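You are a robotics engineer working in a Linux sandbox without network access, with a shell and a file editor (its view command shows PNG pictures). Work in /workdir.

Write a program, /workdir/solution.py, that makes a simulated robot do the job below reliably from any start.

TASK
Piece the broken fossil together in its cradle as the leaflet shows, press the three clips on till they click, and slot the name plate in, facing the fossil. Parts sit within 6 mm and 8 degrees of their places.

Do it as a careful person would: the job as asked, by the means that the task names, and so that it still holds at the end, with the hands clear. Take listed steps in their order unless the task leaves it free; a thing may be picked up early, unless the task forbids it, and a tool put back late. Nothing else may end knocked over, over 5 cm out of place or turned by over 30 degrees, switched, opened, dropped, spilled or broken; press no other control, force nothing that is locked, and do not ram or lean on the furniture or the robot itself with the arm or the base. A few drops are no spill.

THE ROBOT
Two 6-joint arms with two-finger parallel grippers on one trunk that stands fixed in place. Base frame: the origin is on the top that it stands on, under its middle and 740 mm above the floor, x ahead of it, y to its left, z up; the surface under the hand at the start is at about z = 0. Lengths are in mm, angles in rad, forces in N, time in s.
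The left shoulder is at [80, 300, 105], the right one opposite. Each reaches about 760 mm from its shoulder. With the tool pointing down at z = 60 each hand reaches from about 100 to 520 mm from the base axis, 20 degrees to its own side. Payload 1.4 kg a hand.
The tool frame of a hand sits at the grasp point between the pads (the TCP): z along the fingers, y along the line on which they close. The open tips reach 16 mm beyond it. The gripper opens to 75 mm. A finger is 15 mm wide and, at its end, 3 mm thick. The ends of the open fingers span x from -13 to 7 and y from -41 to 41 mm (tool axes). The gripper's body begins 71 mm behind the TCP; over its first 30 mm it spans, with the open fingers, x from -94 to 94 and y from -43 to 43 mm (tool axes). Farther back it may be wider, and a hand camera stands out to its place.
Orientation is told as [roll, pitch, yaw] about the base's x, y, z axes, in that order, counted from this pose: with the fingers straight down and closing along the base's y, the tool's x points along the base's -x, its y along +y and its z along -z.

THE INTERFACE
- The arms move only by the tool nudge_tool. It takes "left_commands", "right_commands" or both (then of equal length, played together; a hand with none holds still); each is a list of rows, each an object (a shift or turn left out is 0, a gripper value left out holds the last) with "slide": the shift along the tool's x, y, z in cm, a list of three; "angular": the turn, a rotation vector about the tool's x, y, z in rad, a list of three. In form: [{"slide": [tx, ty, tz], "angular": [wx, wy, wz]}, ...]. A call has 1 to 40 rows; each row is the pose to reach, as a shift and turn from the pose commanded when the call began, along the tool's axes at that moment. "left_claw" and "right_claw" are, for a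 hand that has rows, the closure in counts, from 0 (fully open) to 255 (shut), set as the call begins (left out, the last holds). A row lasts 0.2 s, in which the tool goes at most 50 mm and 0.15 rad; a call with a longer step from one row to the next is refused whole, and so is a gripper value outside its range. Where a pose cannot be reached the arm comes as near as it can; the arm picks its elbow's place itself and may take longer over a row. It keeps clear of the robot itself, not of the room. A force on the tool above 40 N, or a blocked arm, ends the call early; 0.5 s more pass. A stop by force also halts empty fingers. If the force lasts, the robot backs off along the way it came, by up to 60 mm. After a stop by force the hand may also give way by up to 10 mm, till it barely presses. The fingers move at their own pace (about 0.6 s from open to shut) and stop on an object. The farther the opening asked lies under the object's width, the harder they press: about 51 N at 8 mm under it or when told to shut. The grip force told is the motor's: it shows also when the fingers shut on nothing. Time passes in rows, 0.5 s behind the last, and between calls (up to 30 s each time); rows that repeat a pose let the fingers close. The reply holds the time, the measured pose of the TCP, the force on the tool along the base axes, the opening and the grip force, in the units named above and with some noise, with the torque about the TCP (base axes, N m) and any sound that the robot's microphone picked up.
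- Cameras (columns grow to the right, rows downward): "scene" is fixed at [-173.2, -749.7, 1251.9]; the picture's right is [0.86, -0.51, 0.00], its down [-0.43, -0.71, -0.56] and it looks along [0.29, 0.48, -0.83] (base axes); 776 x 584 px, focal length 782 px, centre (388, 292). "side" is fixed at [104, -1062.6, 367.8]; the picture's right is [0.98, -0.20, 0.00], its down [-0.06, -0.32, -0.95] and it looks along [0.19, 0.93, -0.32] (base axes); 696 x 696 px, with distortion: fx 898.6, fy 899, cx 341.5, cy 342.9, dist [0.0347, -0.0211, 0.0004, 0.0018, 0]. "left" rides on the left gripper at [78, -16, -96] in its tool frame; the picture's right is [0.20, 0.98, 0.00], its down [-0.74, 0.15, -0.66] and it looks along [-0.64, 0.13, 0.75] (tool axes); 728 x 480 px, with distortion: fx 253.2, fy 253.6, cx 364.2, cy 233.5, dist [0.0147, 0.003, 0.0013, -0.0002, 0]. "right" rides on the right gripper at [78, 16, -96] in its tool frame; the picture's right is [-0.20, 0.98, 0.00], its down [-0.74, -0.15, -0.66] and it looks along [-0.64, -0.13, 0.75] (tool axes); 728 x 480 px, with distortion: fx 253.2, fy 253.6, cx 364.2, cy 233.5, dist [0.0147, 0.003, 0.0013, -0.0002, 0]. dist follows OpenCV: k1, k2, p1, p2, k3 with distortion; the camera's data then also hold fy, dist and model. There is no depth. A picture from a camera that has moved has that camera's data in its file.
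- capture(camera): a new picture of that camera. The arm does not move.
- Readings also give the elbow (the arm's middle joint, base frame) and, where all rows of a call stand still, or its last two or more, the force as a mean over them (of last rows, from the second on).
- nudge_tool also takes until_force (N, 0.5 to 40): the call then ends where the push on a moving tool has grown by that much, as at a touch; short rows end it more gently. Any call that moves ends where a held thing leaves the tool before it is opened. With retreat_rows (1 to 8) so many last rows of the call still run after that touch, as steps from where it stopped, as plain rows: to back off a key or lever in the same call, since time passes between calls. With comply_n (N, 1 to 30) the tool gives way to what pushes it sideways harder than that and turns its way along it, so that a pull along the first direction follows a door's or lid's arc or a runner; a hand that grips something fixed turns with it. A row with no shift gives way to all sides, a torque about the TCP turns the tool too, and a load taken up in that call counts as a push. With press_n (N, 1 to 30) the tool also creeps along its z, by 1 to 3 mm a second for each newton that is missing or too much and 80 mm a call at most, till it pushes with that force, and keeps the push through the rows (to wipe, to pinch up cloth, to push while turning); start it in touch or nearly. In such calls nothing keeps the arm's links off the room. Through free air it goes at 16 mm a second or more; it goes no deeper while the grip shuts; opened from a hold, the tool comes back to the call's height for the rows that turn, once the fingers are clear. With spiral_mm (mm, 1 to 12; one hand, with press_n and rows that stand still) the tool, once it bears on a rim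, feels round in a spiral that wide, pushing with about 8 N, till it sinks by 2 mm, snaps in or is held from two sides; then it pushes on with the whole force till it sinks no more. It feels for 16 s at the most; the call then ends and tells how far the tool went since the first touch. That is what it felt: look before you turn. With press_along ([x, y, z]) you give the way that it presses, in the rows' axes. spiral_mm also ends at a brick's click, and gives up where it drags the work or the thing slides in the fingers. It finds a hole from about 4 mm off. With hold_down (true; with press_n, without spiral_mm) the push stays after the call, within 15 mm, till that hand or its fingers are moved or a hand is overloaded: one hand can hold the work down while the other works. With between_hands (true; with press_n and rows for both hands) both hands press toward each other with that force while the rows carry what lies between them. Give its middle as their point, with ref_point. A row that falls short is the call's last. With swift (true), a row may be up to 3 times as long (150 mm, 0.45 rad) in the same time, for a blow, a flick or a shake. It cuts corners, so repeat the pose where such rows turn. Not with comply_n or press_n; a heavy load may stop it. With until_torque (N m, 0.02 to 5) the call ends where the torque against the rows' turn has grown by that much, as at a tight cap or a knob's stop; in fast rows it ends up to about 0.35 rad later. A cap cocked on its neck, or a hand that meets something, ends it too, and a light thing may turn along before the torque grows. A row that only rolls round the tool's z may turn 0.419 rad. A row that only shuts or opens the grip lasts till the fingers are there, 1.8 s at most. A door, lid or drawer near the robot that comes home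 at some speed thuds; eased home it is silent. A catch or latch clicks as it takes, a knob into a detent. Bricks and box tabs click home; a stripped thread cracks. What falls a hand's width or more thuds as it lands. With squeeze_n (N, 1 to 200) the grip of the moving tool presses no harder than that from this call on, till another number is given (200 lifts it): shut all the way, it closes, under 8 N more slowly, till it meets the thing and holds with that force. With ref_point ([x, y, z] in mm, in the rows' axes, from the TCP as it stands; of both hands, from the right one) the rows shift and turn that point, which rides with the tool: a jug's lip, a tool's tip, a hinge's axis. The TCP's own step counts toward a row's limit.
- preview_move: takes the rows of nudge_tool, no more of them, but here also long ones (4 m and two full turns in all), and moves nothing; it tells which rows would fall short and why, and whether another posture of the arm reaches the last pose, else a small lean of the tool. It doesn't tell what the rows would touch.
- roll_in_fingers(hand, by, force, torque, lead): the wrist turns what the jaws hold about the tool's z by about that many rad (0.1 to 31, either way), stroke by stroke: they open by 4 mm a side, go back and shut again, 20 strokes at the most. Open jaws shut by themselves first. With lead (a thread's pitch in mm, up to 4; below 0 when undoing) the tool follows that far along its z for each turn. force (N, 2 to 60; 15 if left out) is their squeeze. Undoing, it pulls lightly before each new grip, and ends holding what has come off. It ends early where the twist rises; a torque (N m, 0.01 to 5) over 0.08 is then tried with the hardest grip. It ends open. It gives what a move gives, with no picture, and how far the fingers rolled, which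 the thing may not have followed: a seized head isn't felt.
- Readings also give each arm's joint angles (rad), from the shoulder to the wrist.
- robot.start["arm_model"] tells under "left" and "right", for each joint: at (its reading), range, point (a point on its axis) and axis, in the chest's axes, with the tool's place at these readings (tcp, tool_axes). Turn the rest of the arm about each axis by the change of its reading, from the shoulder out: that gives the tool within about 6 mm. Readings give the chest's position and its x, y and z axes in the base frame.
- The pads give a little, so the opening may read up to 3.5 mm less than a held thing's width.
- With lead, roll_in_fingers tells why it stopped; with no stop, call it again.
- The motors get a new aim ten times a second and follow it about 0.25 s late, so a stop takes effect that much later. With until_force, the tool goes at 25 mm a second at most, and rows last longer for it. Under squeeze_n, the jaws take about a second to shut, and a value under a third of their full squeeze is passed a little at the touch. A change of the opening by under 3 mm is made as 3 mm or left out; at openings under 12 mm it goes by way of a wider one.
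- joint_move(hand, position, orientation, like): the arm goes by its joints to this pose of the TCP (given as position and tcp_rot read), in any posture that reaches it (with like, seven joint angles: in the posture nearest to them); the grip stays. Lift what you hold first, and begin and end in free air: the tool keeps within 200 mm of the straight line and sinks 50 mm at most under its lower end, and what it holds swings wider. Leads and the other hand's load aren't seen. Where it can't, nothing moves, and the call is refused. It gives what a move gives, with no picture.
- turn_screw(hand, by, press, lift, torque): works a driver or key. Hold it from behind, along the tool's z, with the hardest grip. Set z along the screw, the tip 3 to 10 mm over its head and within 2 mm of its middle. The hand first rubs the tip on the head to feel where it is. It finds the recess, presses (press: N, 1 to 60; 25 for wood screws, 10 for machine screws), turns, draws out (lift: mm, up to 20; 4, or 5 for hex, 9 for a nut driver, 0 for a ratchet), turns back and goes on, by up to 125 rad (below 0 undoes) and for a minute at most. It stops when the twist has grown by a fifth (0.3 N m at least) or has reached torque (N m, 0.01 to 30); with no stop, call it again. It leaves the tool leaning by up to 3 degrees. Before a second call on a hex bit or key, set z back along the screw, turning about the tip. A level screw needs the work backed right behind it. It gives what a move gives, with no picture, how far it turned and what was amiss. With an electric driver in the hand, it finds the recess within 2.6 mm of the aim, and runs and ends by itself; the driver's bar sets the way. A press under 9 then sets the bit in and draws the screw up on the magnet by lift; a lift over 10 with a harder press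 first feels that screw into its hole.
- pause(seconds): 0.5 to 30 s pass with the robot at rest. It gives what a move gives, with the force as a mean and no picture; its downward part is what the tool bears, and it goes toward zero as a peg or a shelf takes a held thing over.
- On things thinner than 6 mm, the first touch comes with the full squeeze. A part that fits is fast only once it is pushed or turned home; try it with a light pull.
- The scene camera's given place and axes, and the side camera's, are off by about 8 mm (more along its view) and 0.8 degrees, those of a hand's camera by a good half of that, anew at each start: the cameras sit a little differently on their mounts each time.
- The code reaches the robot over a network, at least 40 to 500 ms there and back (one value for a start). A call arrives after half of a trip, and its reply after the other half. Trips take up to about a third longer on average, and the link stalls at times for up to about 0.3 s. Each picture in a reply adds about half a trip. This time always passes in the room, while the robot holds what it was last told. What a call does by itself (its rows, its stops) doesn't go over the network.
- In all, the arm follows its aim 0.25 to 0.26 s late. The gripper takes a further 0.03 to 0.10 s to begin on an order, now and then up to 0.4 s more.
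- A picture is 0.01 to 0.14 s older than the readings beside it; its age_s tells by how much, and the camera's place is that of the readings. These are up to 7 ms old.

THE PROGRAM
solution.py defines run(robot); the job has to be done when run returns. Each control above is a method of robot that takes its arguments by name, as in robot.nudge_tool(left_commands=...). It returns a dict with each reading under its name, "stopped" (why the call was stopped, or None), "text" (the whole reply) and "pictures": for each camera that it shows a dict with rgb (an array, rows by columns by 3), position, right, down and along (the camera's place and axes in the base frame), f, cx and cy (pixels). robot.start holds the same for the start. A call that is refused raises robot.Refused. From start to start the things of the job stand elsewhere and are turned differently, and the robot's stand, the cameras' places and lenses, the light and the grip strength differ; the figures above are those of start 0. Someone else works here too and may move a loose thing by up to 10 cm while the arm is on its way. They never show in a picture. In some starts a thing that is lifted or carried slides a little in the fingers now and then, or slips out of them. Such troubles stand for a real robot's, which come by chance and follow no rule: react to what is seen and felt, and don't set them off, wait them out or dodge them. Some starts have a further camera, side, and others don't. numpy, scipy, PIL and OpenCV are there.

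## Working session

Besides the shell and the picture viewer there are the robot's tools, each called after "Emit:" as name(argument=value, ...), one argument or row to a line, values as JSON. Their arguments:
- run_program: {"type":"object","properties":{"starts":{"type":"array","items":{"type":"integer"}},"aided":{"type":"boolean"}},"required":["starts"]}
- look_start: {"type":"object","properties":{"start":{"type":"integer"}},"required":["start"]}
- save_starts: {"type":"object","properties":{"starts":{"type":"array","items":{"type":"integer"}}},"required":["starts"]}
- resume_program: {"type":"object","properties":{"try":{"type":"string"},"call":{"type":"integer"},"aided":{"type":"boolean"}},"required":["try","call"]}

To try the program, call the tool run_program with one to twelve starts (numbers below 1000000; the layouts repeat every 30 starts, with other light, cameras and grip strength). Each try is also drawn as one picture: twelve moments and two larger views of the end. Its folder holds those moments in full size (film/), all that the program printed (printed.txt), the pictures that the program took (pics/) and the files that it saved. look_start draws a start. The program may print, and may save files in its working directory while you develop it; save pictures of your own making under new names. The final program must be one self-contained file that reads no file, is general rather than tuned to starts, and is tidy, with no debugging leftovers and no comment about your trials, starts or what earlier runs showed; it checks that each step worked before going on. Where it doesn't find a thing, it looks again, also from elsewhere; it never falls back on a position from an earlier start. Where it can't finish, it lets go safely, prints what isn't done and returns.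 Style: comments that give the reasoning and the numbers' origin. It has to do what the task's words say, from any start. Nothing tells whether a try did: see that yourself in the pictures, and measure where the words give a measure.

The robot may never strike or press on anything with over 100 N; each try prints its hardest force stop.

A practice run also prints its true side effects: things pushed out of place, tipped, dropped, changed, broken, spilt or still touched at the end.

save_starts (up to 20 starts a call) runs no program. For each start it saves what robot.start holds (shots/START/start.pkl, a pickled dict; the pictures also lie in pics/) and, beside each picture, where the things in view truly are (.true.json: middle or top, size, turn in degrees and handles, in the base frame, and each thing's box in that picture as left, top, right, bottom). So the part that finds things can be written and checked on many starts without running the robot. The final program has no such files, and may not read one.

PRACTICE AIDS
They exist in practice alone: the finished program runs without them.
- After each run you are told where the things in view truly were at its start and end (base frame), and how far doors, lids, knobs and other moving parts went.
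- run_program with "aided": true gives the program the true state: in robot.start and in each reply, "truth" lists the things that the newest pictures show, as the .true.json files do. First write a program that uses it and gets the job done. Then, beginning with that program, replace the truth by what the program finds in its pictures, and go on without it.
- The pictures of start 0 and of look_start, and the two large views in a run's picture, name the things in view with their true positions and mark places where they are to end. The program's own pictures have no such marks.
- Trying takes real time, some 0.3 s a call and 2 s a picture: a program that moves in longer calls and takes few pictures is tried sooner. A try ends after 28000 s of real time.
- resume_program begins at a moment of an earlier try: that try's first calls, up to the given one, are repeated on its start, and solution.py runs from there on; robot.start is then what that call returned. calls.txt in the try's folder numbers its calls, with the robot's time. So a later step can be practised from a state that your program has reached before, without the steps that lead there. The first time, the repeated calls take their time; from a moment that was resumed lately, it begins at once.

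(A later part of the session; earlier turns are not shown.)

```bash
cd /workdir && cat src/c_vision.py src/d_state.py
```

```text
# --------------------------------------------------------------------------------------- vision

GAMMA = 1.3  # blur moves an edge toward its dark side, unless the brightness is raised to about this power


def camera_pose(picture):
    u, _, v = np.linalg.svd(np.c_[picture["right"], picture["down"], picture["along"]])
    return pose(u @ v, picture["position"])


class View:
    """A hand camera's picture, with both arms' readings at that moment."""

    def __init__(self, arm, picture, readings):
        self.arm, self.rgb = arm, np.asarray(picture["rgb"])
        self.readings = {**readings, arm: (camera_pose(picture) @ inv(arm.mount), readings[arm][1])}
        self.image = cv2.GaussianBlur(self.rgb.astype(np.float32), (0, 0), 0.6)
        self.focal = np.array([picture["f"], picture.get("fy", picture["f"])], float)
        self.middle = np.array([picture["cx"], picture["cy"]], float)
        self.distortion = np.array(picture.get("dist", np.zeros(5)), float)
        # The picture's lowest third shows little but the gripper's body.
        self.size = np.array([self.rgb.shape[1], 0.66 * self.rgb.shape[0]])

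    def pixels(self, points):
        """Projects points given in the camera's frame. Those behind it land outside the picture."""
        p = np.clip(points[..., :2] / np.maximum(points[..., 2:], 1e-3), -2, 2)
        x, y = p[..., 0], p[..., 1]
        k1, k2, p1, p2, k3 = self.distortion
        r = x * x + y * y
        g = 1 + r * (k1 + r * (k2 + r * k3))
        bent = np.stack([x * g + 2 * p1 * x * y + p2 * (r + 2 * x * x), y * g + p1 * (r + 2 * y * y) + 2 * p2 * x * y], -1)
        return bent * self.focal + self.middle

    def inside(self, uv, margin=3):
        return ((uv > margin) & (uv < self.size - 1 - margin)).all(-1)

    def paint(self, shapes, grow):
        """The pixels that the placed shapes cover, widened by `grow` pixels."""
        mask = np.zeros(self.rgb.shape[:2], np.uint8)
        for shape, T in shapes:
            for hull in shape.hulls:
                corners = apply(T, hull)
                if corners[:, 2].min() > 15:
                    cv2.fillConvexPoly(mask, cv2.convexHull(self.pixels(corners).round().astype(np.int32)), 1)
        return cv2.dilate(mask, np.ones((2 * grow + 1, 2 * grow + 1), np.uint8)) > 0

    def flatten(self, picture, T, xs, ys):
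        """Resamples a picture on a grid in the plane z = 0 of the pose T (camera's frame); 0 where unseen."""
        x, y = np.meshgrid(xs, ys)
        uv = self.pixels(apply(T, np.dstack([x, y, 0 * x]))).astype(np.float32)
        uv[~self.inside(uv, 0)] = -9
        return cv2.remap(picture, uv[..., 0], uv[..., 1], cv2.INTER_LINEAR)


class Outline:
    """Those edge points of a placed shape that should show in a view, with the change of colour
    to be expected across each. `others` may hide them or lie behind them."""

    def __init__(self, view, shape, T, others):
        self.view = view
        eye = inv(T)[:3, 3]
        front = (shape.normals @ eye > shape.levels)[shape.faces]
        rim = front[:, 0] != front[:, 1]
        points = apply(T, shape.points)
        uv = view.pixels(points)
        i = np.flatnonzero(np.where(shape.smooth, rim, front.any(1)) & (points[:, 2] > 25) & (points[:, 2] < 480)
                           & view.inside(uv))
        points, uv, steps = points[i], uv[i], shape.steps[i] @ T[:3, :3].T
        along = view.pixels(points + 0.05 * steps) - uv
        aside = unit(np.cross(points, steps)) * points[:, 2:] * (0.6 / view.focal[0])
        normal = unit(along)[:, ::-1] * [-1, 1]
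        normal *= np.sign(((view.pixels(points + aside) - uv) * normal).sum(1))[:, None]
        # Rays 0.6 pixels to either side of each point tell what the edge parts. Two more, three times as
        # far out, stand for the lens's blur, which leaves little of a thin line.
        rays = np.vstack([points + k * aside for k in (1, -1, 3.3, -3.3)])
        depth, face = shape.cast(eye, rays @ T[:3, :3])
        colour = np.where(np.isfinite(depth)[:, None], shape.colours[face], TABLE)
        faces = np.tile(shape.faces[i], (4, 1))
        own = np.isfinite(depth) & ((face[:, None] == faces).any(1)
                                    | np.tile(rim[i], 4) & (shape.owner[face] == shape.owner[faces[:, 0]]))
        for other, To in others:
            nearer, face = other.cast(inv(To)[:3, 3], rays @ To[:3, :3])
            hit = nearer < depth
            depth[hit], colour[hit], own[hit] = nearer[hit], other.colours[face[hit]], False
        own, depth = own.reshape(4, -1)[:2], depth.reshape(4, -1)[:2]
        a, b = colour.reshape(2, 2, -1, 3).mean(0) ** GAMMA
        contrast = (a - b) / (a + b)
        strong = np.linalg.norm(contrast, axis=1)
        keep = own.any(0) & (own | (depth > 0.985)).all(0) & (strong > 0.15)
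        self.uv, self.normal, self.contrast = uv[keep], normal[keep], contrast[keep]
        # A point counts by the pixels that it stands for, and less where its edge is faint.
        self.weight = (np.minimum(20 * np.linalg.norm(along, axis=1), 5) * np.clip(strong / 0.5, 0.5, 1))[keep]
        self.length = self.weight.sum()
        # How far each point moves along its normal as the pose changes.
        slope = np.stack([((view.pixels(points[keep] + 0.01 * T[:3, k]) - self.uv) * self.normal).sum(1) * 100
                          for k in range(3)], 1)
        self.slope = np.hstack([np.cross(shape.points[i][keep], slope), slope])

    def edges(self, reach, most):
        """The `most` best matching edges within `reach` pixels of each point: offsets, and strengths of 0 to 1."""
        s = np.arange(-reach - 1.5, reach + 1.51, 0.5)
        profile = 0
        for aside in (-1.2, 0, 1.2):
            at = (self.uv + aside * self.normal[:, ::-1] * [-1, 1])[:, None] + s[:, None] * self.normal[:, None]
            at = at.astype(np.float32)
            profile = profile + cv2.remap(self.view.image, at[..., 0], at[..., 1], cv2.INTER_LINEAR,
                                          borderMode=cv2.BORDER_REPLICATE) / 3
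        profile = (profile + 10) ** GAMMA
        level = profile.mean(1, keepdims=True) if reach < 3 else cv2.blur(profile, (11, 1))[:, 2:-1]
        step = (profile[:, 3:] - profile[:, :-3]) / level
        # Hue counts three times as much as brightness, which shadows change too.
        mix = self.contrast + 8 * (self.contrast - self.contrast.mean(1, keepdims=True))
        match = np.einsum("nsc,nc->ns", step, mix) / (mix * self.contrast).sum(1)[:, None]
        a, b, c = match[:, :-2], match[:, 1:-1], match[:, 2:]
        peak = np.where((b >= a) & (b > c), b, 0)
        best = np.argsort(-peak, 1)[:, :most]
        a, b, c, peak = (np.take_along_axis(v, best, 1) for v in (a, b, c, peak))
        offset = s[best + 1] + 0.75 + np.clip(0.25 * (a - c) / np.minimum(a - 2 * b + c, -1e-9), -0.5, 0.5)
        return offset, np.clip((peak - 0.08) / 0.35, 0, 1)


class Fit:
    """Fits a shape to a view's edges, from the expected pose T (camera's frame) with covariance S.

    Many starts drawn from S slide to their nearest edges at once, in ever tighter passes, so that a
    wrong edge nearby does not trap the fit. Gives the pose T, the information H about it, the length of
    outline in view (pixels) and the quality: the share of that length which lies on a matching edge."""

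    def __init__(self, view, shape, T, S, others):
        self.T, self.H, self.length, self.quality = T, np.zeros((6, 6)), 0.0, 0.0
        prior, scatter = np.linalg.inv(S), np.linalg.cholesky(S)
        draws = np.random.default_rng(0).standard_normal((96, 6))
        draws[0] = 0
        for final in itertools.chain([False] * 3, [True]):
            outline = Outline(view, shape, self.T, others)
            self.length = outline.length
            if outline.length < 50:
                return
            doubt = 3 * np.percentile(np.linalg.norm(outline.slope @ scatter, axis=1), 80)
            final = final or doubt < 2.5
            reach = 2.5 if final else min(max(doubt, 4), 32)
            offset, strength = outline.edges(reach, 2 if final else 3 if reach < 12 else 5)
            some = slice(None, None, 1 if final else 1 + len(offset) // 200)
            J, offset, strength, weight = outline.slope[some], offset[some], strength[some], outline.weight[some]
            # Neighbouring pixels share their errors: 8 count as one reading, and there are 80 at the most.
            weight = weight * min(outline.length / 8, 80) / weight.sum()
            products = (J[:, :, None] * J[:, None, :]).reshape(-1, 36)
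            so_far = change(T, self.T)
            x = draws[:1 if final else 24 if reach < 12 else 96] @ scatter.T
            for width in np.geomspace(reach / 2.5, max(0.8, reach / 10), 7):
                near = strength * np.exp(-0.5 * ((offset - (x @ J.T)[..., None]) / width) ** 2)
                held = near.max(2) * weight
                goal = offset[np.arange(len(J)), near.argmax(2)]
                H = (held @ products).reshape(-1, 6, 6) / (0.6 * width) ** 2
                x = np.linalg.solve(H + prior, ((held * goal) @ J / (0.6 * width) ** 2 - prior @ so_far)[..., None])[..., 0]
            best = np.argmax(3 * held.sum(1) - 0.5 * ((x + so_far) @ prior * (x + so_far)).sum(1))
            self.T = self.T @ delta(x[best])
            if final:
                self.H, self.quality = H[best], held[best].sum() / weight.sum()
                return
            scatter = scatter * min(0.25, 8 / doubt)


# ---------------------------------------------------------------------------- what is known

class Filter:
    """One Kalman filter over the errors of both arms and the poses of all things."""

    def __init__(self):
        self.P, self.members = np.zeros((0, 0)), []

    def add(self, member, deviations):
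        n = len(self.P)
        self.P = np.pad(self.P, (0, len(deviations)))
        self.P[n:, n:] = np.diag(np.square(deviations))
        self.members.append(member)
        return slice(n, len(self.P))

    def reset(self, slot, S):
        self.P[slot, :] = self.P[:, slot] = 0
        self.P[slot, slot] = S

    def correct(self, x):
        for member in self.members:
            member.correct(x[member.slot])


class Arm:
    """An arm's readings, and the errors that part them from the truth: six each for the joints' zeros,
    their sag (rad per N m), the foot's pose, a rest that changes with the posture, and the camera's mount."""

    # The means are the sag that this kind of arm shows under its own weight; the deviations
    # add up to the few millimetres and 2 to 6 degrees that the arms are specified with.
    MEAN = np.r_[0, 0, 0.024, 0, 0, 0, 0, 0.001, -0.002, 0.011, 0.016, 0.017, 0, -0.018, np.zeros(16)]
    DEVIATION = np.r_[0.045, 0.015, 0.018, 0.055, 0.045, 0.045, 1e-4, 0.002, 0.003, 0.006, 0.01, 0.02,
                      0.007, 0.007, 0.02, 3, 3, 3, [0.003] * 3, [0.8] * 3, [0.005] * 3, 2.6, 2.6, 5]

    def __init__(self, name, start, kalman):
        self.name, self.side, self.kalman = name, SIDES[name], kalman
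        self.errors, self.slot = self.MEAN.copy(), kalman.add(self, self.DEVIATION)
        tool, self.opening = self.reading(start)
        self.mount = inv(tool) @ camera_pose(start["pictures"][name])
        self.joints = self.command = joint_angles(self.side, tool)

    def reading(self, reply):
        roll, pitch, yaw = reply[self.name + "_tcp_rot"]
        return pose(rz(yaw) @ ry(pitch) @ rx(roll) @ DOWN, reply[self.name + "_position"]), reply[self.name + "_width"]

    def take(self, tool, opening):
        """What is known of a posture's own error fades over about a radian of joint travel."""
        joints = joint_angles(self.side, tool)
        travel = np.linalg.norm(joints - self.joints)
        kept = math.exp(-2 * travel ** 2 - travel / 3)
        rest, P = slice(self.slot.start + 18, self.slot.start + 24), self.kalman.P
        self.errors[18:24] *= kept
        P[rest, :] *= kept
        P[:, rest] *= kept
        P[rest, rest] += (1 - kept ** 2) * np.diag(self.DEVIATION[18:24] ** 2)
        self.joints, self.opening = joints, opening

    def correct(self, x):
        self.errors += x

    def placed(self):
        """The tool's true pose, and how it changes with the filter's state."""
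        e, torques = self.errors, weight_torques(*linkage(self.side, self.joints))
        T, points, axes = linkage(self.side, self.joints + e[:6] + e[6:12] * torques)
        by_joint = jacobian(T, points, axes)
        T = delta(e[12:18]) @ T @ delta(e[18:24])
        J = np.zeros((6, len(self.kalman.P)))
        J[:, self.slot] = np.hstack([by_joint, by_joint * torques, adjoint(inv(T)), np.eye(6), np.zeros((6, 6))])
        return T, J

    def where(self):
        return self.tool_at(self.joints)

    def on_tool(self):
        """The camera's pose in the tool's frame."""
        return self.mount @ delta(self.errors[24:])

    def camera(self):
        T, J = self.placed()
        J = adjoint(inv(self.on_tool())) @ J
        J[:, self.slot.stop - 6:self.slot.stop] += np.eye(6)
        return T @ self.on_tool(), J

    def solve(self, T, margin):
        """The joint readings at which the tool truly has the pose T; None unless `margin` within their ranges."""
        e = self.errors
        true = joint_angles(self.side, inv(delta(e[12:18])) @ T @ inv(delta(e[18:24])))
        a = true - e[:6]
        if spare_travel(a) < margin - 0.06:
            return None
        for _ in range(2):
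            a = true - e[:6] - e[6:12] * weight_torques(*linkage(self.side, a))
        return a if spare_travel(a) >= margin else None

    def tool_at(self, a):
        """The tool's true pose at the joint readings a."""
        e = self.errors
        true = a + e[:6] + e[6:12] * weight_torques(*linkage(self.side, a))
        return delta(e[12:18]) @ linkage(self.side, true)[0] @ delta(e[18:24])


class Thing:
    """Its pose T is None while it is not found, and counts from its parent: an arm that holds it,
    a thing that it sits in, or None for the table."""

    def __init__(self, kalman, name, kind, shape):
        self.kalman, self.name, self.kind, self.shape = kalman, name, kind, shape
        self.slot = kalman.add(self, np.ones(6))
        self.T = self.parent = self.grip = self.last_seen = None
        self.done = False

    def put(self, T, S, parent=None):
        self.T, self.parent = T, parent
        self.kalman.reset(self.slot, S)

    def lose(self):
        if self.T is not None and self.shape is not None:
            self.last_seen = self.middle()
        self.put(None, np.eye(6))
        self.done = False

    def loosen(self, S):
        self.kalman.P[self.slot, self.slot] += S

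    def correct(self, x):
        if self.T is not None and x.any():
            self.T = self.T @ delta(x)

    def placed(self):
        if self.parent is None:
            T, J = self.T, np.zeros((6, len(self.kalman.P)))
        else:
            T, J = self.parent.placed()
            T, J = T @ self.T, adjoint(inv(self.T)) @ J
        J[:, self.slot] += np.eye(6)
        return T, J

    def where(self):
        return self.T if self.parent is None else self.parent.where() @ self.T

    def middle(self):
        return apply(self.where(), self.shape.centre)

    def hand_to(self, parent):
        """Lets it ride with another parent from now on, keeping what is known of its pose."""
        T, J = self.placed()
        if parent is not None:
            base, by_parent = parent.placed()
            T = inv(base) @ T
            J = J - adjoint(inv(T)) @ by_parent
        P = self.kalman.P
        P[self.slot, :] = J @ P
        P[:, self.slot] = P @ J.T
        self.T, self.parent = T, parent
```

```bash
cd /workdir && cat src/e_scene.py
```

```text
def ramp(v, low, high):
    return np.clip((v - low) / (high - low), 0, 1)


PATTERN_STEP, PATTERN_YAWS = 1.3, np.radians(np.arange(0, 360, 10))


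def top_patterns():
    """The pieces' tops as seen from above at each yaw: masks, and patterns of length 1 and mean 0."""
    x, y = np.meshgrid(*[np.arange(-62, 63) / 3 * PATTERN_STEP] * 2)
    masks, patterns = [], []
    for k, yaw in itertools.product(range(9), PATTERN_YAWS):
        u, v = x * math.cos(yaw) + y * math.sin(yaw), y * math.cos(yaw) - x * math.sin(yaw)
        w = half_width(u + PIECE_X[k])
        f = abs(v / w)
        bowed = u + PIECE_X[k] - 0.5 * w * f * f
        arc = np.array(SEPTA)[np.searchsorted(np.add(SEPTA[1:], SEPTA[:-1]) / 2, bowed)]
        white = (abs(bowed - arc) < 0.06 * w) | (f > BORDER) | (f > CENTRE_LINES[1]) & (f < CENTRE_LINES[0])
        on = (f < 1) & (u - v * CUTS[k] > -PIECE_LENGTH[k] / 2) & (u - v * CUTS[k + 1] < PIECE_LENGTH[k] / 2)
        pattern = cv2.GaussianBlur(np.where(f > BEVEL, 0.45, np.where(white, 1, 0.62)), (0, 0), 2.2)[2::3, 2::3]
        on = on[2::3, 2::3]
        masks.append(on.ravel())
        patterns.append(unit((on * (pattern - pattern[on].mean())).ravel()))
    return np.array(masks, np.float32).T, np.array(patterns, np.float32).T


PATTERN_MASKS, PATTERNS = top_patterns()
SEEN, ABSENT = 0.45, 0.28  # a fit's quality: a thing in view gives 0.5 to 0.9, a bare background under 0.25
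TABLE_X, TABLE_Y = (70, 560), (-680, 680)  # where the hands can reach things
CLIP_RESTS = (np.eye(3), ry(np.pi / 2))  # on its legs, on its side
ASLANT = [turn(0.4 * rz(a)[:, 0]) for a in np.arange(6) * np.pi / 3]  # a piece that leans on a board's edge
Sighting = collections.namedtuple("Sighting", "score part middle T S fit view")


class Scene:
    """The things of the job, and how pictures find and follow them."""

    def __init__(self, start):
        kalman = self.kalman = Filter()
        self.arms = [Arm(name, start, kalman) for name in SIDES]
        self.fingers = Thing(kalman, "fingers", "fingers", None)
        self.cradle = Thing(kalman, "cradle", "cradle", CRADLE)
        self.boards = [Thing(kalman, "board", "board", BOARD) for _ in range(2)]
        self.stand = Thing(kalman, "stand", "stand", STAND)
        self.pieces = [Thing(kalman, f"piece {9 - k} from the wide end", "piece", PIECES[k]) for k in range(9)]
        self.clips = [Thing(kalman, f"clip {k + 1}", "clip", CLIP) for k in range(3)]
        self.plate = Thing(kalman, "name plate", "plate", PLATE)
        self.parts = self.pieces + self.clips + [self.plate]
        self.tints = {arm: [] for arm in self.arms}
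        self.update(start)

    def found(self):
        return [t for t in [self.cradle, *self.boards, self.stand, *self.parts]
                if t.T is not None and not (isinstance(t.parent, Thing) and t.parent.T is None)]

    def loose(self, kind):
        """The parts of a kind that are neither home nor in a hand, found or not."""
        return [t for t in self.parts if t.kind == kind and not t.done and not isinstance(t.parent, Arm)]

    def held(self, arm):
        return next((t for t in self.parts if t.parent is arm), None)

    def update(self, reply):
        self.readings = {arm: arm.reading(reply) for arm in self.arms}
        self.recall(self.readings)

    def recall(self, readings):
        for arm in self.arms:
            arm.take(*readings[arm])

    def replay(self, views):
        """Goes through views with the arms as they stood in each."""
        for view in views:
            self.recall(view.readings)
            yield view
        self.recall(self.readings)

    def floor(self, points):
        """The height of the table, a board, the cradle or a rim under each of the points."""
        flat = np.atleast_2d(points) * [1, 1, 0]
        height = np.zeros(len(flat))
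        for thing, top in [(self.cradle, DECK)] + [(board, BOARD_FLOOR) for board in self.boards]:
            if thing.T is not None:
                beyond = (abs(apply(inv(thing.T), flat)) - thing.shape.high)[:, :2].max(1)
                height[beyond < 0] = top + 3
                height[beyond < -5] = top
        return height

    def resting(self, part, T, yaw, sideways):
        """Sets a pose down on what lies under it. Gives the pose and its covariance: on level ground only
        yaw and sideways shift are in doubt, on a rim or the cradle also tilt and height."""
        corners = apply(T, part.shape.corners)
        lowest = corners[:, 2].min()
        feet = corners[corners[:, 2] < lowest + 12]
        heights = self.floor(np.vstack([feet + (x, y, 0) for x in (-3, 3) for y in (-3, 3)]))
        level = np.ptp(heights) == 0 and heights[0] < DECK and abs(T[2, :3]).max() > 0.999
        S = spread((0.004, 0.004, yaw), (sideways, sideways, 0.25)) if level else spread(max(yaw, 0.1), max(sideways, 4))
        turned = adjoint(pose(T[:3, :3].T))
        return shift(0, 0, (heights.min() + np.median(heights)) / 2 - lowest) @ T, turned @ S @ turned.T

    # Following things whose poses are roughly known

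    def in_camera(self, view, thing):
        """A thing's expected pose in the camera's frame, its covariance, and its change with the state."""
        (C, by_camera), (T, by_thing) = view.arm.camera(), thing.placed()
        T = inv(C) @ T
        J = by_thing - adjoint(inv(T)) @ by_camera
        return T, J @ self.kalman.P @ J.T + spread(0.001, 0.12), J

    def hands(self, view):
        C = inv(view.arm.camera()[0])
        return [(hand_shape(round(arm.opening), arm.side), C @ arm.where()) for arm in self.arms]

    def around(self, view, but):
        """Everything but one thing, placed in the camera's frame."""
        C = inv(view.arm.camera()[0])
        placed = [(t.shape, C @ t.where()) for t in self.found() if t is not but]
        return placed if but is self.fingers else placed + self.hands(view)

    def fit(self, view, thing, moved=0):
        T, S, _ = self.in_camera(view, thing)
        return Fit(view, thing.shape, T, S + moved, self.around(view, thing))

    def accept(self, view, thing, fit):
        """The Kalman update. The fit has already weighed the picture against the expectation."""
        for _ in range(3):
            T, S, J = self.in_camera(view, thing)
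            gain = np.linalg.solve(S, J @ self.kalman.P).T
            x = change(T, fit.T)
            self.kalman.correct(gain @ x)
            if np.linalg.norm(x[:3]) < 0.02 and np.linalg.norm(x[3:]) < 4:
                break
        P = self.kalman.P - gain @ (S - np.linalg.inv(np.linalg.inv(S) + fit.H)) @ gain.T
        self.kalman.P = (P + P.T) / 2

    def follow(self, view, thing, moved=None):
        """Measures a thing in a view. True if it is there, False if it should show but does not, else None.
        `moved` is the covariance of a push or slip; it is believed only if the picture then fits clearly better."""
        fit = self.fit(view, thing)
        span = thing.shape.radius * view.focal[0] / np.linalg.norm(apply(fit.T, thing.shape.centre))
        if fit.length < min(max(80, 2 * span), 400):
            return None
        if moved is not None:
            other = self.fit(view, thing, moved)
            if other.quality > max(SEEN, fit.quality + 0.07) and other.length > 0.7 * fit.length:
                thing.loosen(moved)
                fit = other
        if fit.quality < SEEN:
            return False if fit.quality < ABSENT else None
        self.accept(view, thing, fit)
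        return True

    def see_fingers(self, view):
        """The fingers' outline tells how the camera sits on its mount."""
        self.fingers.shape = finger_shape(view.arm.opening)
        self.fingers.put(np.eye(4), spread(0.003, 0.2), view.arm)
        self.follow(view, self.fingers)
        self.fingers.lose()

    def calibrate(self, views, thing):
        """Follows a thing through the views, the nearest first, so that each fit helps the next."""
        distances = {view: np.linalg.norm(thing.middle() - view.arm.camera()[0][:3, 3]) for view in self.replay(views)}
        for view in self.replay(sorted((v for v in views if distances[v] < 260 + thing.shape.radius), key=distances.get)):
            self.follow(view, thing)

    # Finding things

    def bare(self, view, known):
        """The pixels that show neither the hands nor the known things."""
        C = inv(view.arm.camera()[0])
        return ~(view.paint(self.hands(view), 8) | view.paint([(t.shape, C @ t.where()) for t in known], 3))

    def hues(self, view):
        """Pictures of log(red / green) and log(green / blue), less the table's own, which takes out the cast."""
        return -np.diff(np.log(view.image + 4)) - np.median(self.tints[view.arm], 0).astype(np.float32)

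    def note_tint(self, view):
        """Nothing large in view is less yellow than the table."""
        hues = -np.diff(np.log(view.image[:200:4, ::4] + 4))[self.bare(view, [])[:200:4, ::4]]
        self.tints[view.arm].append(np.median(hues[hues.sum(1) <= np.percentile(hues.sum(1), 35)], 0))

    def from_above(self, view, picture, z, xs, ys):
        return view.flatten(picture.astype(np.float32), inv(view.arm.camera()[0]) @ shift(0, 0, z), xs, ys)

    def find_large(self, views, thing, z, features, template, yaws):
        """Slides a top view of the cradle or a board over the pictures, and fits the best matches."""
        step, matches, tries = 6, [], []
        xs, ys = np.arange(-130, 760, step), np.arange(-800, 800, step)
        x, y = np.meshgrid(*[np.arange(-32, 33) * step] * 2)
        templates = [template(x * math.cos(a) + y * math.sin(a), y * math.cos(a) - x * math.sin(a)).astype(np.float32)
                     for a in yaws]
        thing.T = None
        others = [t for t in self.found() if t.parent is None and t not in self.parts]
        for view in self.replay(views):
            eye = view.arm.camera()[0][:3, 3]
            near = ys[abs(ys - eye[1]) < 480]
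            seen = self.from_above(view, features(self.hues(view)) * self.bare(view, others)[..., None], z, xs, near)
            seen[(xs < TABLE_X[0]) | (xs > TABLE_X[1]) | (np.hypot(xs - eye[0], near[:, None] - eye[1]) > 380)] = 0
            if (seen[..., 0] > 0.5).sum() > 50:
                scores = np.array([cv2.matchTemplate(seen, t, cv2.TM_CCORR) for t in templates])
                k, row, column = np.unravel_index(scores.argmax(), scores.shape)
                matches.append((scores.max(), view, pose(rz(yaws[k]), (xs[column + 32], near[row + 32], 0))))
        guesses = {view: T for _, view, T in sorted(matches, key=lambda m: -m[0])[:3]
                   if all(np.linalg.norm(T[:3, 3] - other.T[:3, 3]) > 130 for other in others)}
        S = spread((0.001, 0.001, 0.06), (12, 12, 0.2))
        for view in self.replay(guesses):
            # The cradle's colours lie nearly the same when it is turned end for end about its trough.
            for T in [guesses[view]] + [guesses[view] @ pose(rz(np.pi), (0, 2 * TROUGH_Y, 0))] * (thing is self.cradle):
                thing.put(T, S)
                tries.append((self.fit(view, thing), view, T))
        thing.lose()
        tries = [t for t in tries if t[0].quality > SEEN and t[0].length > 600]
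        if tries:
            fit, view, T = max(tries, key=lambda t: t[0].quality * t[0].length ** 0.15)
            thing.put(T, S)
            for _ in self.replay([view]):
                self.accept(view, thing, fit)
            self.calibrate([v for v in views if v is not view], thing)

    def find_cradle(self, views):
        def features(hues):
            felt = ramp(hues[..., 0], 0.5, 0.7) * ramp(hues[..., 1], 0.3, 0.15)
            return 2 * np.dstack([ramp(hues.sum(2), 0.45, 0.65) * (1 - felt), felt]) - [1, 0.3]

        def template(x, y):
            body = (abs(x) < 157) & (abs(y) < 65)
            trough = (abs(x) < TROUGH_END) & (abs(y - TROUGH_Y) < half_width(x))
            felt = trough & (x < min([TROUGH_END] + [p.T[0, 3] - 16 for p in self.pieces if p.done]))
            return np.dstack([1.5 * (body & ~trough) - 0.5 * ((abs(x) < 177) & (abs(y) < 85)), 3.0 * felt - 0.5 * body])

        self.find_large(views, self.cradle, DECK, features, template, np.radians(np.arange(0, 360, 7.5)))

    def find_board(self, views, board):
        def features(hues):
            return np.dstack([2 * ramp(hues.sum(2), 0.06, 0.14) * ramp(hues[..., 0], 0.6, 0.5) - 1] * 2)

        def template(x, y):
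            beyond = np.maximum(abs(x) - BOARD_HALF[0], abs(y) - BOARD_HALF[1])
            return np.dstack([1.5 * (beyond < 0) - 0.5 * (beyond < 25)] * 2)

        self.find_large(views, board, BOARD_FLOOR, features, template, np.radians(np.arange(0, 180, 6)))

    def find_plate(self, views):
        """The stand sits in a corner of one board, with the print toward the board's middle."""
        tries, S = [], spread((0.04, 0.005, 0.02), (1, 1, 0.5))
        for view in self.replay(views):
            for board, half_turn in itertools.product([b for b in self.boards if b.T is not None], (0, np.pi)):
                place = pose(rz(half_turn)) @ shift(*STAND_AT)
                self.plate.put(place, S, board)
                eye = apply(inv(self.plate.where()), view.arm.camera()[0][:3, 3])
                if eye[1] < -25 and np.linalg.norm(eye) < 380:
                    tries.append((self.fit(view, self.plate), board, place))
        self.plate.lose()
        tries = [t for t in tries if t[0].quality > SEEN + 0.05 and t[0].length > 130]
        if tries:
            _, board, place = max(tries, key=lambda t: t[0].quality * t[0].length ** 0.3)
            self.stand.put(place, spread(0.002, 0.2), board)
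            self.plate.put(place, S, board)
            self.calibrate(views, self.plate)

    def colour_map(self, view, kind, known):
        """From 1 where a pixel has the colour of that kind of part to -1 where it has not; 0 where it is hidden."""
        hues = self.hues(view)
        if kind == "clip":  # yellower than wood; glare may be anything
            match = np.maximum(ramp(hues[..., 1] - hues[..., 0], 0.14, 0.28), 0.5 * ramp(view.image[..., 1], 215, 235))
            match = cv2.morphologyEx(match, cv2.MORPH_CLOSE, np.ones((5, 5)))
        else:  # darker than the ground about it, once the white lines are rubbed out
            light = view.image.max(2)
            small = cv2.resize(light, None, fx=0.125, fy=0.125, interpolation=cv2.INTER_AREA)
            ground = cv2.blur(cv2.morphologyEx(small, cv2.MORPH_CLOSE, np.ones((15, 15))), (5, 5))
            dark = cv2.erode(light, np.ones((5, 5))) / (1 + cv2.resize(ground, light.shape[::-1]))
            match = ramp(dark, 0.68, 0.52) * ramp(hues[..., 0], 0.35, 0.2)
        return (2 * match - 1) * self.bare(view, known)

    def blobs(self, view, colours):
        """The places where a colour map is densest, at half the height of a part on what lies there."""
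        eye, z = view.arm.camera()[0][:3, 3], 20.0
        xs = np.arange(*TABLE_X, 2.0)
        ys = np.arange(max(TABLE_Y[0], eye[1] - 330), min(TABLE_Y[1], eye[1] + 330), 2.0)
        density = cv2.GaussianBlur(np.maximum(self.from_above(view, colours, z, xs, ys), 0), (0, 0), 5.5)
        rows, columns = np.nonzero((density == cv2.dilate(density, np.ones((19, 19)))) & (density > 0.3))
        rays = [r for r in np.c_[xs[columns], ys[rows], np.full(len(rows), z)] - eye if np.linalg.norm(r) < -1.8 * r[2]]
        return [eye + r * (self.floor(eye + r)[0] + 11 - eye[2]) / r[2] for r in rays]

    def try_pose(self, view, part, T, S):
        """Fits a part at a guessed pose, and leaves what is known of it as it was."""
        C, J = view.arm.camera()
        T = inv(C) @ T
        J = adjoint(inv(T)) @ J
        return Fit(view, part.shape, T, S + J @ self.kalman.P @ J.T, self.around(view, part))

    def read_top(self, view, place, tilt):
        """Which piece's top shows near a place? Gives (likeness, piece, pose) for each."""
        C, plane = view.arm.camera()[0], pose(tilt, place) @ shift(0, 0, 9)
        steps = np.arange(-32, 33) * PATTERN_STEP
        grey = cv2.GaussianBlur(view.image.mean(2), (0, 0), 0.6 * view.focal[0] / np.linalg.norm(place - C[:3, 3]))
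        top = np.sqrt(view.flatten(grey, inv(C) @ plane, steps, steps))
        patches = np.lib.stride_tricks.sliding_window_view(top - top.mean(), (41, 41)).reshape(625, -1)
        variance = (patches * patches) @ PATTERN_MASKS - (patches @ PATTERN_MASKS) ** 2 / PATTERN_MASKS.sum(0)
        likeness = ((patches @ PATTERNS) / np.sqrt(np.maximum(variance, 1))).reshape(25, 25, 9, -1)
        guesses = []
        for k, piece in enumerate(self.pieces):
            row, column, yaw = np.unravel_index(likeness[:, :, k].argmax(), likeness[:, :, k].shape)
            T = plane @ pose(rz(PATTERN_YAWS[yaw]), (steps[column + 20], steps[row + 20], -20))
            guesses.append((likeness[:, :, k].max(), piece, T))
        return guesses

    def match_silhouette(self, view, colours, place, part, rest):
        """The pose in a way of resting whose silhouette covers a colour map best: (score, part, pose)."""
        eye, step, best = view.arm.camera()[0][:3, 3], 1.5, []
        seen = self.from_above(view, colours, place[2], *(place[k] + np.arange(-72, 73) * step for k in (0, 1)))
        for yaw in np.radians(np.arange(0, 360, 8)):
            R = rz(yaw) @ rest
            T = pose(R, place - np.r_[(R @ part.shape.centre)[:2], 11 + (part.shape.corners @ R[2]).min()])
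            silhouette = np.zeros((85, 85), np.uint8)
            for hull in part.shape.hulls:
                rays = apply(T, hull) - eye
                flat = (eye + rays * (place[2] - eye[2]) / rays[:, 2:] - place)[:, :2] / step + 42
                cv2.fillConvexPoly(silhouette, cv2.convexHull((flat * 8).astype(np.int32)), 1, shift=3)
            template = (1.4 * silhouette - 0.4 * cv2.dilate(silhouette, np.ones((7, 7), np.uint8))).astype(np.float32)
            _, score, _, (column, row) = cv2.minMaxLoc(cv2.matchTemplate(seen, template, cv2.TM_CCORR))
            best.append((score / abs(template).sum(), part, shift((column - 30) * step, (row - 30) * step, 0) @ T))
        return max(best, key=lambda g: g[0])

    def sightings(self, view, kind, known, thorough=False, near=None):
        """The loose parts of a kind that a view may show besides the known things."""
        colours, seen, loose = self.colour_map(view, kind, known), [], self.loose(kind)
        for place in self.blobs(view, colours):
            if near is not None and np.linalg.norm(place - near) > loose[0].shape.radius:
                continue
            if kind == "clip":
                guesses = [self.match_silhouette(view, colours, place, loose[0], rest) for rest in CLIP_RESTS]
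            else:
                guesses = [g for tilt in [np.eye(3)] + ASLANT * thorough for g in self.read_top(view, place, tilt)
                           if g[1] in loose]
                guesses = sorted(guesses, key=lambda g: -g[0])[:8 if thorough else 4]
                guesses = [g for g in guesses if g[0] > guesses[0][0] - 0.17]
            for likeness, part, T in guesses:
                if likeness > 0.28:
                    T, S = self.resting(part, T, 0.08, 2.5)
                    fit = self.try_pose(view, part, T, S)
                    if fit.quality > SEEN and fit.length > 110:
                        middle = apply(view.arm.camera()[0] @ fit.T, part.shape.centre)
                        seen.append(Sighting(likeness + 2 * fit.quality - 1.2, part, middle, T, S, fit, view))
        return seen

    def search(self, views, kind, thorough=False):
        """Looks for the parts of a kind that are not found. All sightings of a spot vote on which part is there."""
        loose, spots = self.loose(kind), []
        missing = [t for t in loose if t.T is None]
        known = [t for t in self.found() if t not in [self.cradle, *self.boards]]
        for view in self.replay(views if missing else []):
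            for new in self.sightings(view, kind, known, thorough):
                spot = next((s for s in spots if np.linalg.norm(s[0].middle - new.middle) < 20), None)
                spots.append([new]) if spot is None else spot.append(new)
        votes = np.zeros((len(spots), len(loose)))
        for (i, spot), (j, part) in itertools.product(enumerate(spots), enumerate(loose)):
            votes[i, j] = np.linalg.norm([max(s.score, 0) for s in spot if s.part.shape is part.shape])
        # A spot that looks clearly more like a piece known elsewhere is left alone.
        votes *= (votes > 0.25) & (votes > 0.7 * votes.max(1, initial=0)[:, None]) & [t in missing for t in loose]
        for i, j in sorted(zip(*linear_sum_assignment(-votes)), key=lambda pair: -votes[pair]):
            part = loose[j]
            if votes[i, j] > 0:
                best = max((s for s in spots[i] if s.part.shape is part.shape), key=lambda s: s.score)
                if all(clearance(part.shape, best.T, t.shape, t.where(), 1) > -4 for t in loose if t.T is not None):
                    part.put(best.T, best.S)
                    for view in self.replay([best.view]):
                        self.accept(view, part, best.fit)
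                    self.calibrate([v for v in views if v is not best.view], part)

    def confirm(self, view, part):
        """Does a close view show this very part where it is expected? No other guess may fit better."""
        fit = self.fit(view, part, spread(0.02, 1))
        if fit.quality < SEEN:
            return False
        if part.kind != "plate":
            others = [t for t in self.found() if t not in [part, self.cradle, *self.boards]]
            T, part.T = part.T, None
            rivals = self.sightings(view, part.kind, others, near=apply(view.arm.camera()[0] @ fit.T, part.shape.centre))
            part.T = T
            if any(rival.fit.quality > fit.quality + 0.05 for rival in rivals):
                return False
        part.loosen(spread(0.02, 1))
        self.accept(view, part, fit)
        return True
```

```bash
cd /workdir && cat src/f_planning.py src/g_motion.py
```

```text
# ------------------------------------------------------------------------------------- planning

# G is the tool's pose in the part's frame; only with a `final` grip can the part go into its place.
Grip = collections.namedtuple("Grip", "G width cost final")
Hold = collections.namedtuple("Hold", "arm grip cost opening")
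Step = collections.namedtuple("Step", "cost hold kind T taker")  # kind is "home", "down" or "pass", to the pose T
TIP, TIP_HALF = 16.0, 6.3  # how far the fingers reach beyond the TCP, and their ends' half width
MARGIN = 0.03  # kept from the joints' limits, for corrections
PLAYS = (18, 10)  # how much wider than a part the fingers open to take it: in the open, and in a tight place
# How far the tool may lean from a grip where the reach is short. The closing pads turn a loose part
# that far, and a piece drops flat in the trough; clips and plate must go in straight.
LEAN_TAKING, LEAN_PLACING = 0.12, {"piece": 0.08, "clip": 0.02, "plate": 0.02}


def grip_family(tips, down, across, width, tilts, cost, final):
    """The fingers reach along `down` till their lowest corner is level with `tips`, and close along
    `across`: both ways round, and tilted about the line on which they close."""
    down, family = np.array(down, float), []
    for flip, tilt in itertools.product((1, -1), sorted({s * t for t in tilts for s in (1, -1)})):
        y = flip * np.array(across, float)
        R = np.c_[np.cross(y, down), y, down] @ ry(tilt)
        G = pose(R, tips - down * TIP_HALF * abs(math.sin(tilt)) - TIP * R[:, 2])
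        family.append(Grip(G, width, cost + 3 * tilt ** 2, final))
    return family


@functools.lru_cache(None)
def grips(shape):
    family = []
    if shape is CLIP:
        # It goes on held across its bar, with the tips clear of the fossil. One that lies on its side
        # is taken by a leg or by the bar's other two faces.
        for y in (0, -14, 14):
            family += grip_family((0, y, 24.2), -UP, (1, 0, 0), 10.1, (0, 0.25, 0.5), abs(y) / 10, True)
        for x, y in itertools.product((1, -1), (1, -1)):
            family += grip_family((3.3 * x, 19 * y, 27.8), (x, 0, 0), UP, 8.0, (0, 0.3, 0.6), 0, False)
            for z in (6, 12):
                family += grip_family((3.3 * x, STUD_Y * y, z), (x, 0, 0), (0, 1, 0), 10.4, (0, 0.3), 0.5, False)
    elif shape is PLATE:
        for x in (0, -20, 20):
            family += grip_family((x, 0, 27), -UP, (0, 1, 0), 3.8, (0, 0.25, 0.5, 0.75, 1), abs(x) / 40, True)
    else:
        # A piece is held where its two sides face each other, with the tips 3 mm above the trough's rim.
        # One whose sides are hemmed in is first taken out by its broken ends.
        k = PIECES.index(shape)
        x = half_width(PIECE_X[k]) * (abs(CUTS[k]) - abs(CUTS[k + 1])) / 2
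        family += grip_family((x, 0, 7.5), -UP, (0, 1, 0), 2 * half_width(PIECE_X[k] + x), (0, 0.15, 0.3, 0.45, 0.6), 0, True)
        across = unit(np.array([2, -CUTS[k] - CUTS[k + 1], 0]))
        width = PIECE_LENGTH[k] * across[0] + 8 * abs(CUTS[k] - CUTS[k + 1])
        family += grip_family((0, 0, 7.5), -UP, across, width, (0, 0.3), 3, False)
    return [g for g in family if clearance(hand_shape(round(g.width + 8), 1), g.G, shape, np.eye(4), 2) > 1]


def raised(arm, T, height, lean, pivot=None):
    """The joints for a tool pose moved up by a height, and how far the tool then leans outward about the
    pivot (or its tips); None if out of reach. The reach shrinks with height, so from 8 mm on it may lean more."""
    pivot = apply(T, [0, 0, TIP]) if pivot is None else pivot
    axis = unit(np.cross(pivot - arm_foot(arm.side), UP))
    for angle in np.arange(0, lean + 0.008 * max(0, height - 8) + 1e-6, 0.02):
        a = arm.solve(pose(turn(angle * axis), pivot + height * UP) @ shift(*-pivot) @ T, MARGIN)
        if a is not None:
            return a, angle
    return None


class Planner:
    """Which arm can take what and how, and by which way it gets there."""

    def __init__(self, scene):
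        self.scene = scene

    def standing(self, but=None):
        return [t for t in self.scene.found() if t is not but and not isinstance(t.parent, Arm)]

    def carrying_height(self):
        """Hands and loads travel 16 mm above the tallest thing, which at first is the plate in its stand."""
        return 16 + max([55] + [apply(t.where(), t.shape.corners)[:, 2].max() for t in self.standing()])

    def lowest(self, arm, T):
        """The lowest point of a hand and its load at a tool pose."""
        part = self.scene.held(arm)
        low = apply(T, hand_shape(round(arm.opening), arm.side).corners)[:, 2].min()
        return low if part is None else min(low, apply(T @ part.T, part.shape.corners)[:, 2].min())

    def far_edge(self, point):
        """The leaflet stands behind all things, so it is at least this far off at a point of the work."""
        under = [t for t in [self.scene.cradle, *self.scene.boards]
                 if t.T is not None and (abs(apply(inv(t.T), point))[:2] < t.shape.high[:2] + 20).all()]
        return 30 + max([point[0] + 20] + [apply(t.T, t.shape.corners)[:, 0].max() for t in under])

    def room(self, arm, a, far):
        """How far a posture keeps from what no picture measures. The leaflet leans back at 54 degrees from
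        behind the work (x = far), a wall may stand 150 mm beside the outermost thing, and the scene
        camera's pole rises between the arms."""
        hand = apply(arm.tool_at(a), hand_shape(40, arm.side).corners)
        edge = max([455] + [(apply(t.where(), t.shape.corners)[:, 1] * arm.side).max() + 150 for t in self.standing()])
        spheres = np.vstack([np.c_[hand, np.zeros(len(hand))], np.c_[linkage(arm.side, a)[1][2:5], (45, 60, 60)]])
        x, y, z, radius = spheres.T
        return min((0.81 * (max(far, 425) - x) + 0.59 * z - radius).min(), (edge - y * arm.side - radius).min(),
                   (np.hypot(x - 15, y) - 70 - radius).min())

    def route(self, arm, goal, far):
        """The postures to pass on the way to the goal: none if that is safe, else some with the hand drawn in."""
        other = next(a for a in self.scene.arms if a is not arm)
        height, load = self.carrying_height() - 8, self.scene.held(other)
        obstacles = [(hand_shape(round(other.opening), other.side), other.where())]
        obstacles += [(load.shape, load.where())] if load else []

        def free(a):
            T = arm.tool_at(a)
            return min(self.lowest(arm, T) - height, self.room(arm, a, far),
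                       *(clearance(hand_shape(round(arm.opening), arm.side), T, *o, 20) - 12 for o in obstacles))

        def drawn_in(a, radius):
            tucked = joint_angles(arm.side, pose(DOWN, arm_foot(arm.side) + (radius, 0, 45)))
            return np.r_[a[0], tucked[1:5], a[5]]

        start, middle = arm.command, (arm.command + goal) / 2
        routes = [[goal]] + [route for r in (260, 170) for route in (
            [drawn_in(middle, r), goal], [drawn_in(goal, r), goal], [drawn_in(start, r), goal],
            [drawn_in(start, r), drawn_in(goal, r), goal])]
        enough, tried = min(0, free(start) - 2, free(goal) - 2), []
        for route in routes:
            tried.append(min(free(a + (b - a) * s) for a, b in zip([start] + route, route) for s in np.arange(1, 11) / 10))
            if tried[-1] >= enough:
                break
        return routes[np.argmax(tried)]

    def viewpoints(self, place, arms):
        """Postures from which a camera looks down steeply on a place, the best first."""
        options = []
        for arm, yaw, pitch, back in itertools.product(arms, (0, 0.7, -0.7, 1.4, -1.4), (0, 0.3), (35, -15)):
            x, y, _ = place - arm_foot(arm.side)
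            T = pose(rz(math.atan2(y, x) + yaw) @ ry(pitch) @ DOWN, place) @ shift(-back, 0, 0)
            T = shift(*-(130 * T[:3, 2] / -T[2, 2])) @ T
            posture = raised(arm, T, 0, 0.5, place)
            if posture and self.room(arm, posture[0], self.far_edge(place)) > 0:
                if self.lowest(arm, arm.tool_at(posture[0])) > self.carrying_height():
                    options.append((0.2 * abs(yaw) + pitch + 2 * posture[1] + 0.3 * (back < 0), arm, posture[0]))
        return [option[1:] for option in sorted(options, key=lambda o: o[0])]

    def gaps(self, shape, T, but):
        """The gaps of a placed shape, up to 8 mm: to table, boards and cradle, and to the loose things."""
        gaps = [apply(T, shape.corners)[:, 2].min(), 8]
        for thing in self.standing(but):
            loose = thing in self.scene.parts and not thing.done
            gaps[loose] = min(gaps[loose], clearance(shape, T, thing.shape, thing.where(), 8))
        return gaps

    def effort(self, arm, T, grip, lean):
        """A quick test of the joints alone: the cost of holding a part at T, infinite if it cannot be."""
        tool = T @ grip.G
        high = tool[2, 2] < -0.5 and raised(arm, tool, 8, lean)
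        if not high or not raised(arm, tool, 0, lean):
            return np.inf
        return grip.cost + 25 * high[1] + 6 * max(0, 0.2 - spare_travel(high[0]))

    def hold(self, arm, part, T, grip, lean, plays):
        """The same with all obstacles, for the fingers opened by one of the plays. Gives a Hold or None."""
        cost = self.effort(arm, T, grip, lean)
        postures = [raised(arm, T @ grip.G, height, lean) for height in (0, 14, 30, 55)] if cost < np.inf else [None]
        if not all(postures) or min(self.room(arm, a, self.far_edge(T[:3, 3])) for a, _ in postures) < 0:
            return None
        options = []
        for k, play in enumerate(plays):
            opening = min(grip.width + play, 75)
            shape = hand_shape(round(opening), arm.side)
            fixed, loose = np.min([self.gaps(shape, arm.tool_at(a), part) for a, _ in postures[:3]], 0)
            if fixed > 0 and loose > 0.5:
                options.append(Hold(arm, grip, cost + 0.5 * k + 3 / loose, opening))
                if loose > 5:
                    break
        return min(options, key=lambda h: h.cost, default=None)

    def holds(self, part, T, lean, plays, family):
        found = (self.hold(arm, part, T, grip, lean, plays) for arm in self.scene.arms for grip in family)
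        return sorted(filter(None, found), key=lambda h: h.cost)

    def resting_places(self, part):
        """Places on level ground with room all round, each with a cost."""
        circle = rod(0, 0, part.shape.radius + 4, 0, 0, STEEL)[0][:12]
        others = [(t.shape, inv(t.where())) for t in self.standing(part) if t not in self.scene.boards]
        for x, y in itertools.product(range(130, 401, 22), range(-374, 375, 22)):
            ring = np.vstack([circle, circle / 2, [0, 0, 0]]) + (x, y, 0)
            heights = self.scene.floor(ring)
            if np.ptp(heights) == 0 and heights[0] in (0, BOARD_FLOOR):
                ring[:, 2] = heights + 6
                free = min(shape.distance(apply(T, ring), 30) for shape, T in others)
                if free > 8:
                    yield ring[-1] - 6 * UP, 15 / free + 0.3 * (heights[0] == 0)

    def by_table(self, part, starts, ends):
        """The best way to set a part down upright so that it can be taken again with one of the end holds."""
        def few(holds):
            """The best hold for each arm and each way round."""
            return {(h.arm, *h.grip.G[:3, 1].round()): h for h in holds[::-1] if h.grip.G[2, 2] < -0.7}.values()

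        def best(holds, T):
            return min(((h.cost + self.effort(h.arm, T, h.grip, 0), h) for h in holds), key=lambda o: o[0],
                       default=(np.inf, None))

        starts, ends, steps = few(starts), few(ends), []
        for (place, cost), yaw in itertools.product(self.resting_places(part), np.radians(range(0, 360, 20))):
            T = pose(rz(yaw), place)
            first, giver = best(starts, T)
            second, taker = best(ends if first < np.inf else [], T)
            if second < np.inf:
                way = np.linalg.norm(place - part.middle()) / 500
                steps.append(Step(2 + cost + way + first + second, giver, "down", T, taker))
        for step in sorted(steps, key=lambda s: s.cost)[:150]:
            if all(self.hold(h.arm, part, step.T, h.grip, 0, PLAYS[:1]) for h in (step.hold, step.taker)):
                return [step]
        return []

    def by_hand(self, part, starts, ends):
        """Ways to pass a part to the other hand: between the arms, with the hands coming from both sides."""
        steps, height = [], self.carrying_height()
        for pair in sorted(itertools.product(starts, ends), key=lambda p: p[0].cost + p[1].cost):
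            giver, taker = pair
            a, b = giver.grip.G[:3, 2], taker.grip.G[:3, 2]
            hands = [hand_shape(round(h.grip.width + PLAYS[0]), h.arm.side) for h in pair]
            if giver.arm is taker.arm or a @ b > 0.6 or clearance(hands[0], giver.grip.G, hands[1], taker.grip.G, 6) < 5:
                continue
            z, y = -unit(a + b), unit(b - a) * giver.arm.side
            level = pose(np.array([np.cross(y, z), y, z])) @ shift(*-part.shape.centre)
            for x, yaw, pitch, roll in itertools.product((250, 310), (0, -0.4, 0.4), (0, -0.4), (0, -0.3, 0.3)):
                T = pose(rz(yaw) @ ry(pitch) @ rx(roll), (x, 0, height + 55)) @ level
                postures = [(h.arm, h.arm.solve(T @ h.grip.G @ shift(0, 0, -back), 0.12)) for h in pair for back in (0, 50)]
                if all(q is not None for _, q in postures) and all(
                        self.room(arm, q, 0) > 0 and apply(arm.tool_at(q), hands[0].corners)[:, 2].min() > height
                        for arm, q in postures):
                    cramped = max(0, 0.35 - min(spare_travel(q) for _, q in postures))
                    steps.append(Step(2 + giver.cost + taker.cost + 6 * cramped, giver, "pass", T, taker))
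            if len(steps) > 30:
                break
        return steps

    def next_step(self, part, goals):
        """How to hold a part and where to bring it next, on its way to one of the goals. None if there is no way."""
        final, lean = [g for g in grips(part.shape) if g.final], LEAN_PLACING[part.kind]
        if isinstance(part.parent, Arm):
            starts = [Hold(part.parent, part.grip._replace(G=inv(part.T), cost=0), 0, None)]
        else:
            starts = self.holds(part, part.where(), LEAN_TAKING, PLAYS, grips(part.shape))
        steps = []
        for start, goal in itertools.product(starts, goals):
            end = start.grip.final and self.hold(start.arm, part, goal, start.grip, lean, (1,))
            if end:
                steps.append(Step(start.cost + end.cost, start, "home", goal, None))
        if starts and min((s.cost for s in steps), default=np.inf) > 5:
            ends = sorted((h for goal in goals for h in self.holds(part, goal, lean, (1,), final)), key=lambda h: h.cost)
            if part.kind != "plate":
                steps += self.by_table(part, starts, ends)
            if part.kind != "piece" and not steps:
                anyhow = [Hold(arm, grip, grip.cost, None) for arm in self.scene.arms for grip in final]
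                steps = self.by_hand(part, starts, ends) or self.by_hand(part, starts, anyhow)
        return min(steps, key=lambda s: s.cost, default=None)


# --------------------------------------------------------------------------------------- motion

STIFFNESS = np.array([80.0, 80, 80, 10, 10, 10])  # N m per rad: how hard each joint pulls toward its command
FRICTION = 0.01  # the most by which a free joint comes to rest off its command
SQUEEZE = {"piece": 30, "clip": 200, "plate": 30}  # N; a clip is pressed on by the pads' friction


class Setback(Exception):
    """A step did not work out. The job takes stock and tries again."""


class Motion:
    """Moves the arms in joint space, so that the elbow and the wrist go the way that was planned."""

    def __init__(self, robot, scene, planner):
        self.robot, self.scene, self.planner = robot, scene, planner
        self.parked, self.clicked = set(), False

    def send(self, arm, postures, **options):
        base = inv(linkage(arm.side, arm.command)[0])
        rows = [{"slide": (D[:3, 3] / 10).tolist(), "angular": turn_vector(D[:3, :3]).tolist()}
                for D in (base @ linkage(arm.side, a)[0] for a in postures)]
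        reply = self.robot.nudge_tool(**{arm.name + "_commands": rows}, **options)
        self.scene.update(reply)
        self.clicked |= "click" in reply["text"]
        arm.command = arm.joints if reply["stopped"] else postures[-1]
        part = self.scene.held(arm)
        # The pads give by up to 3.5 mm; fingers that have closed further hold nothing.
        if part is not None and arm.opening < max(part.grip.width - 7, 0.2):
            part.lose()
            raise Setback(f"the {part.name} slipped out")
        if reply["stopped"]:
            raise Setback(reply["stopped"])

    def move(self, arm, postures, pace=40, **options):
        """Goes through the postures by at most `pace` mm a row, and a matching turn (the limits are 50 and 0.15)."""
        path = [arm.command]
        for b in postures:
            a = path[-1]
            fine = [linkage(arm.side, a + (b - a) * s)[0] for s in np.linspace(0, 1, 13)]
            steps = np.array([change(A, B) for A, B in zip(fine, fine[1:])])
            rate = max(np.linalg.norm(steps[:, 3:], axis=1).max(), 300 * np.linalg.norm(steps[:, :3], axis=1).max())
            path += list(np.linspace(a, b, 2 + int(12 * rate / pace))[1:])
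        path = path[1:] + path[-1:]
        self.parked.discard(arm)
        for first in range(0, len(path), 40):
            self.send(arm, path[first:first + 40], **options)

    def claw(self, arm, opening):
        return {arm.name + "_claw": round(255 * (1 - min(opening, 75) / 75))}

    def open(self, arm, opening):
        self.send(arm, [arm.command] * 3, **self.claw(arm, opening))

    def shut(self, arm, part):
        self.send(arm, [arm.command] * 7, squeeze_n=SQUEEZE[part.kind], **self.claw(arm, 0))

    def steer(self, arm, a, pace=12):
        """A short move. The command stays as far ahead of the joints as their friction has shown to need."""
        self.move(arm, [a + np.clip(arm.command - arm.joints, -FRICTION, FRICTION)], pace)

    def press(self, arm, a, point, force, pace=6):
        """Goes to a posture and on by as much as makes the soft joints push straight down on a point."""
        _, points, axes = linkage(arm.side, a)
        torques = (axes * np.cross(point - points, -force * UP)).sum(1) / 1000
        self.move(arm, [a + torques / STIFFNESS], pace)

    def rise(self, arm):
        """Straight up to the carrying height."""
        T = arm.where()
        height = self.planner.carrying_height() + 2 - self.planner.lowest(arm, T)
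        if height > 3:
            postures = [raised(arm, T, h, 0) or raised(arm, T, h, 0.4) for h in (min(12, height), min(30, height), height)]
            self.move(arm, [p[0] for p in postures if p], 15)

    def travel(self, arm, goal, far=0, opening=None):
        self.rise(arm)
        far = max(far, self.planner.far_edge(arm.where()[:3, 3]))
        self.move(arm, self.planner.route(arm, goal, far), **({} if opening is None else self.claw(arm, opening)))
        if abs(arm.command - arm.joints).max() > 3 * FRICTION:  # a stop has left the command elsewhere than thought
            arm.command = arm.joints

    def park(self, arm):
        """Beside its own foot, out of the other arm's way."""
        if arm not in self.parked:
            self.travel(arm, joint_angles(arm.side, pose(DOWN, (200, 345 * arm.side, 150))))
            self.parked.add(arm)

    def go(self, arm, goal, far=0, opening=None):
        """Travels with the other arm parked."""
        self.park(next(a for a in self.scene.arms if a is not arm))
        self.travel(arm, goal, far, opening)

    def look(self, arm):
        view = View(arm, self.robot.capture(camera=arm.name)["pictures"][arm.name], self.scene.readings)
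        self.scene.readings = view.readings
        self.scene.recall(view.readings)
        return view
```

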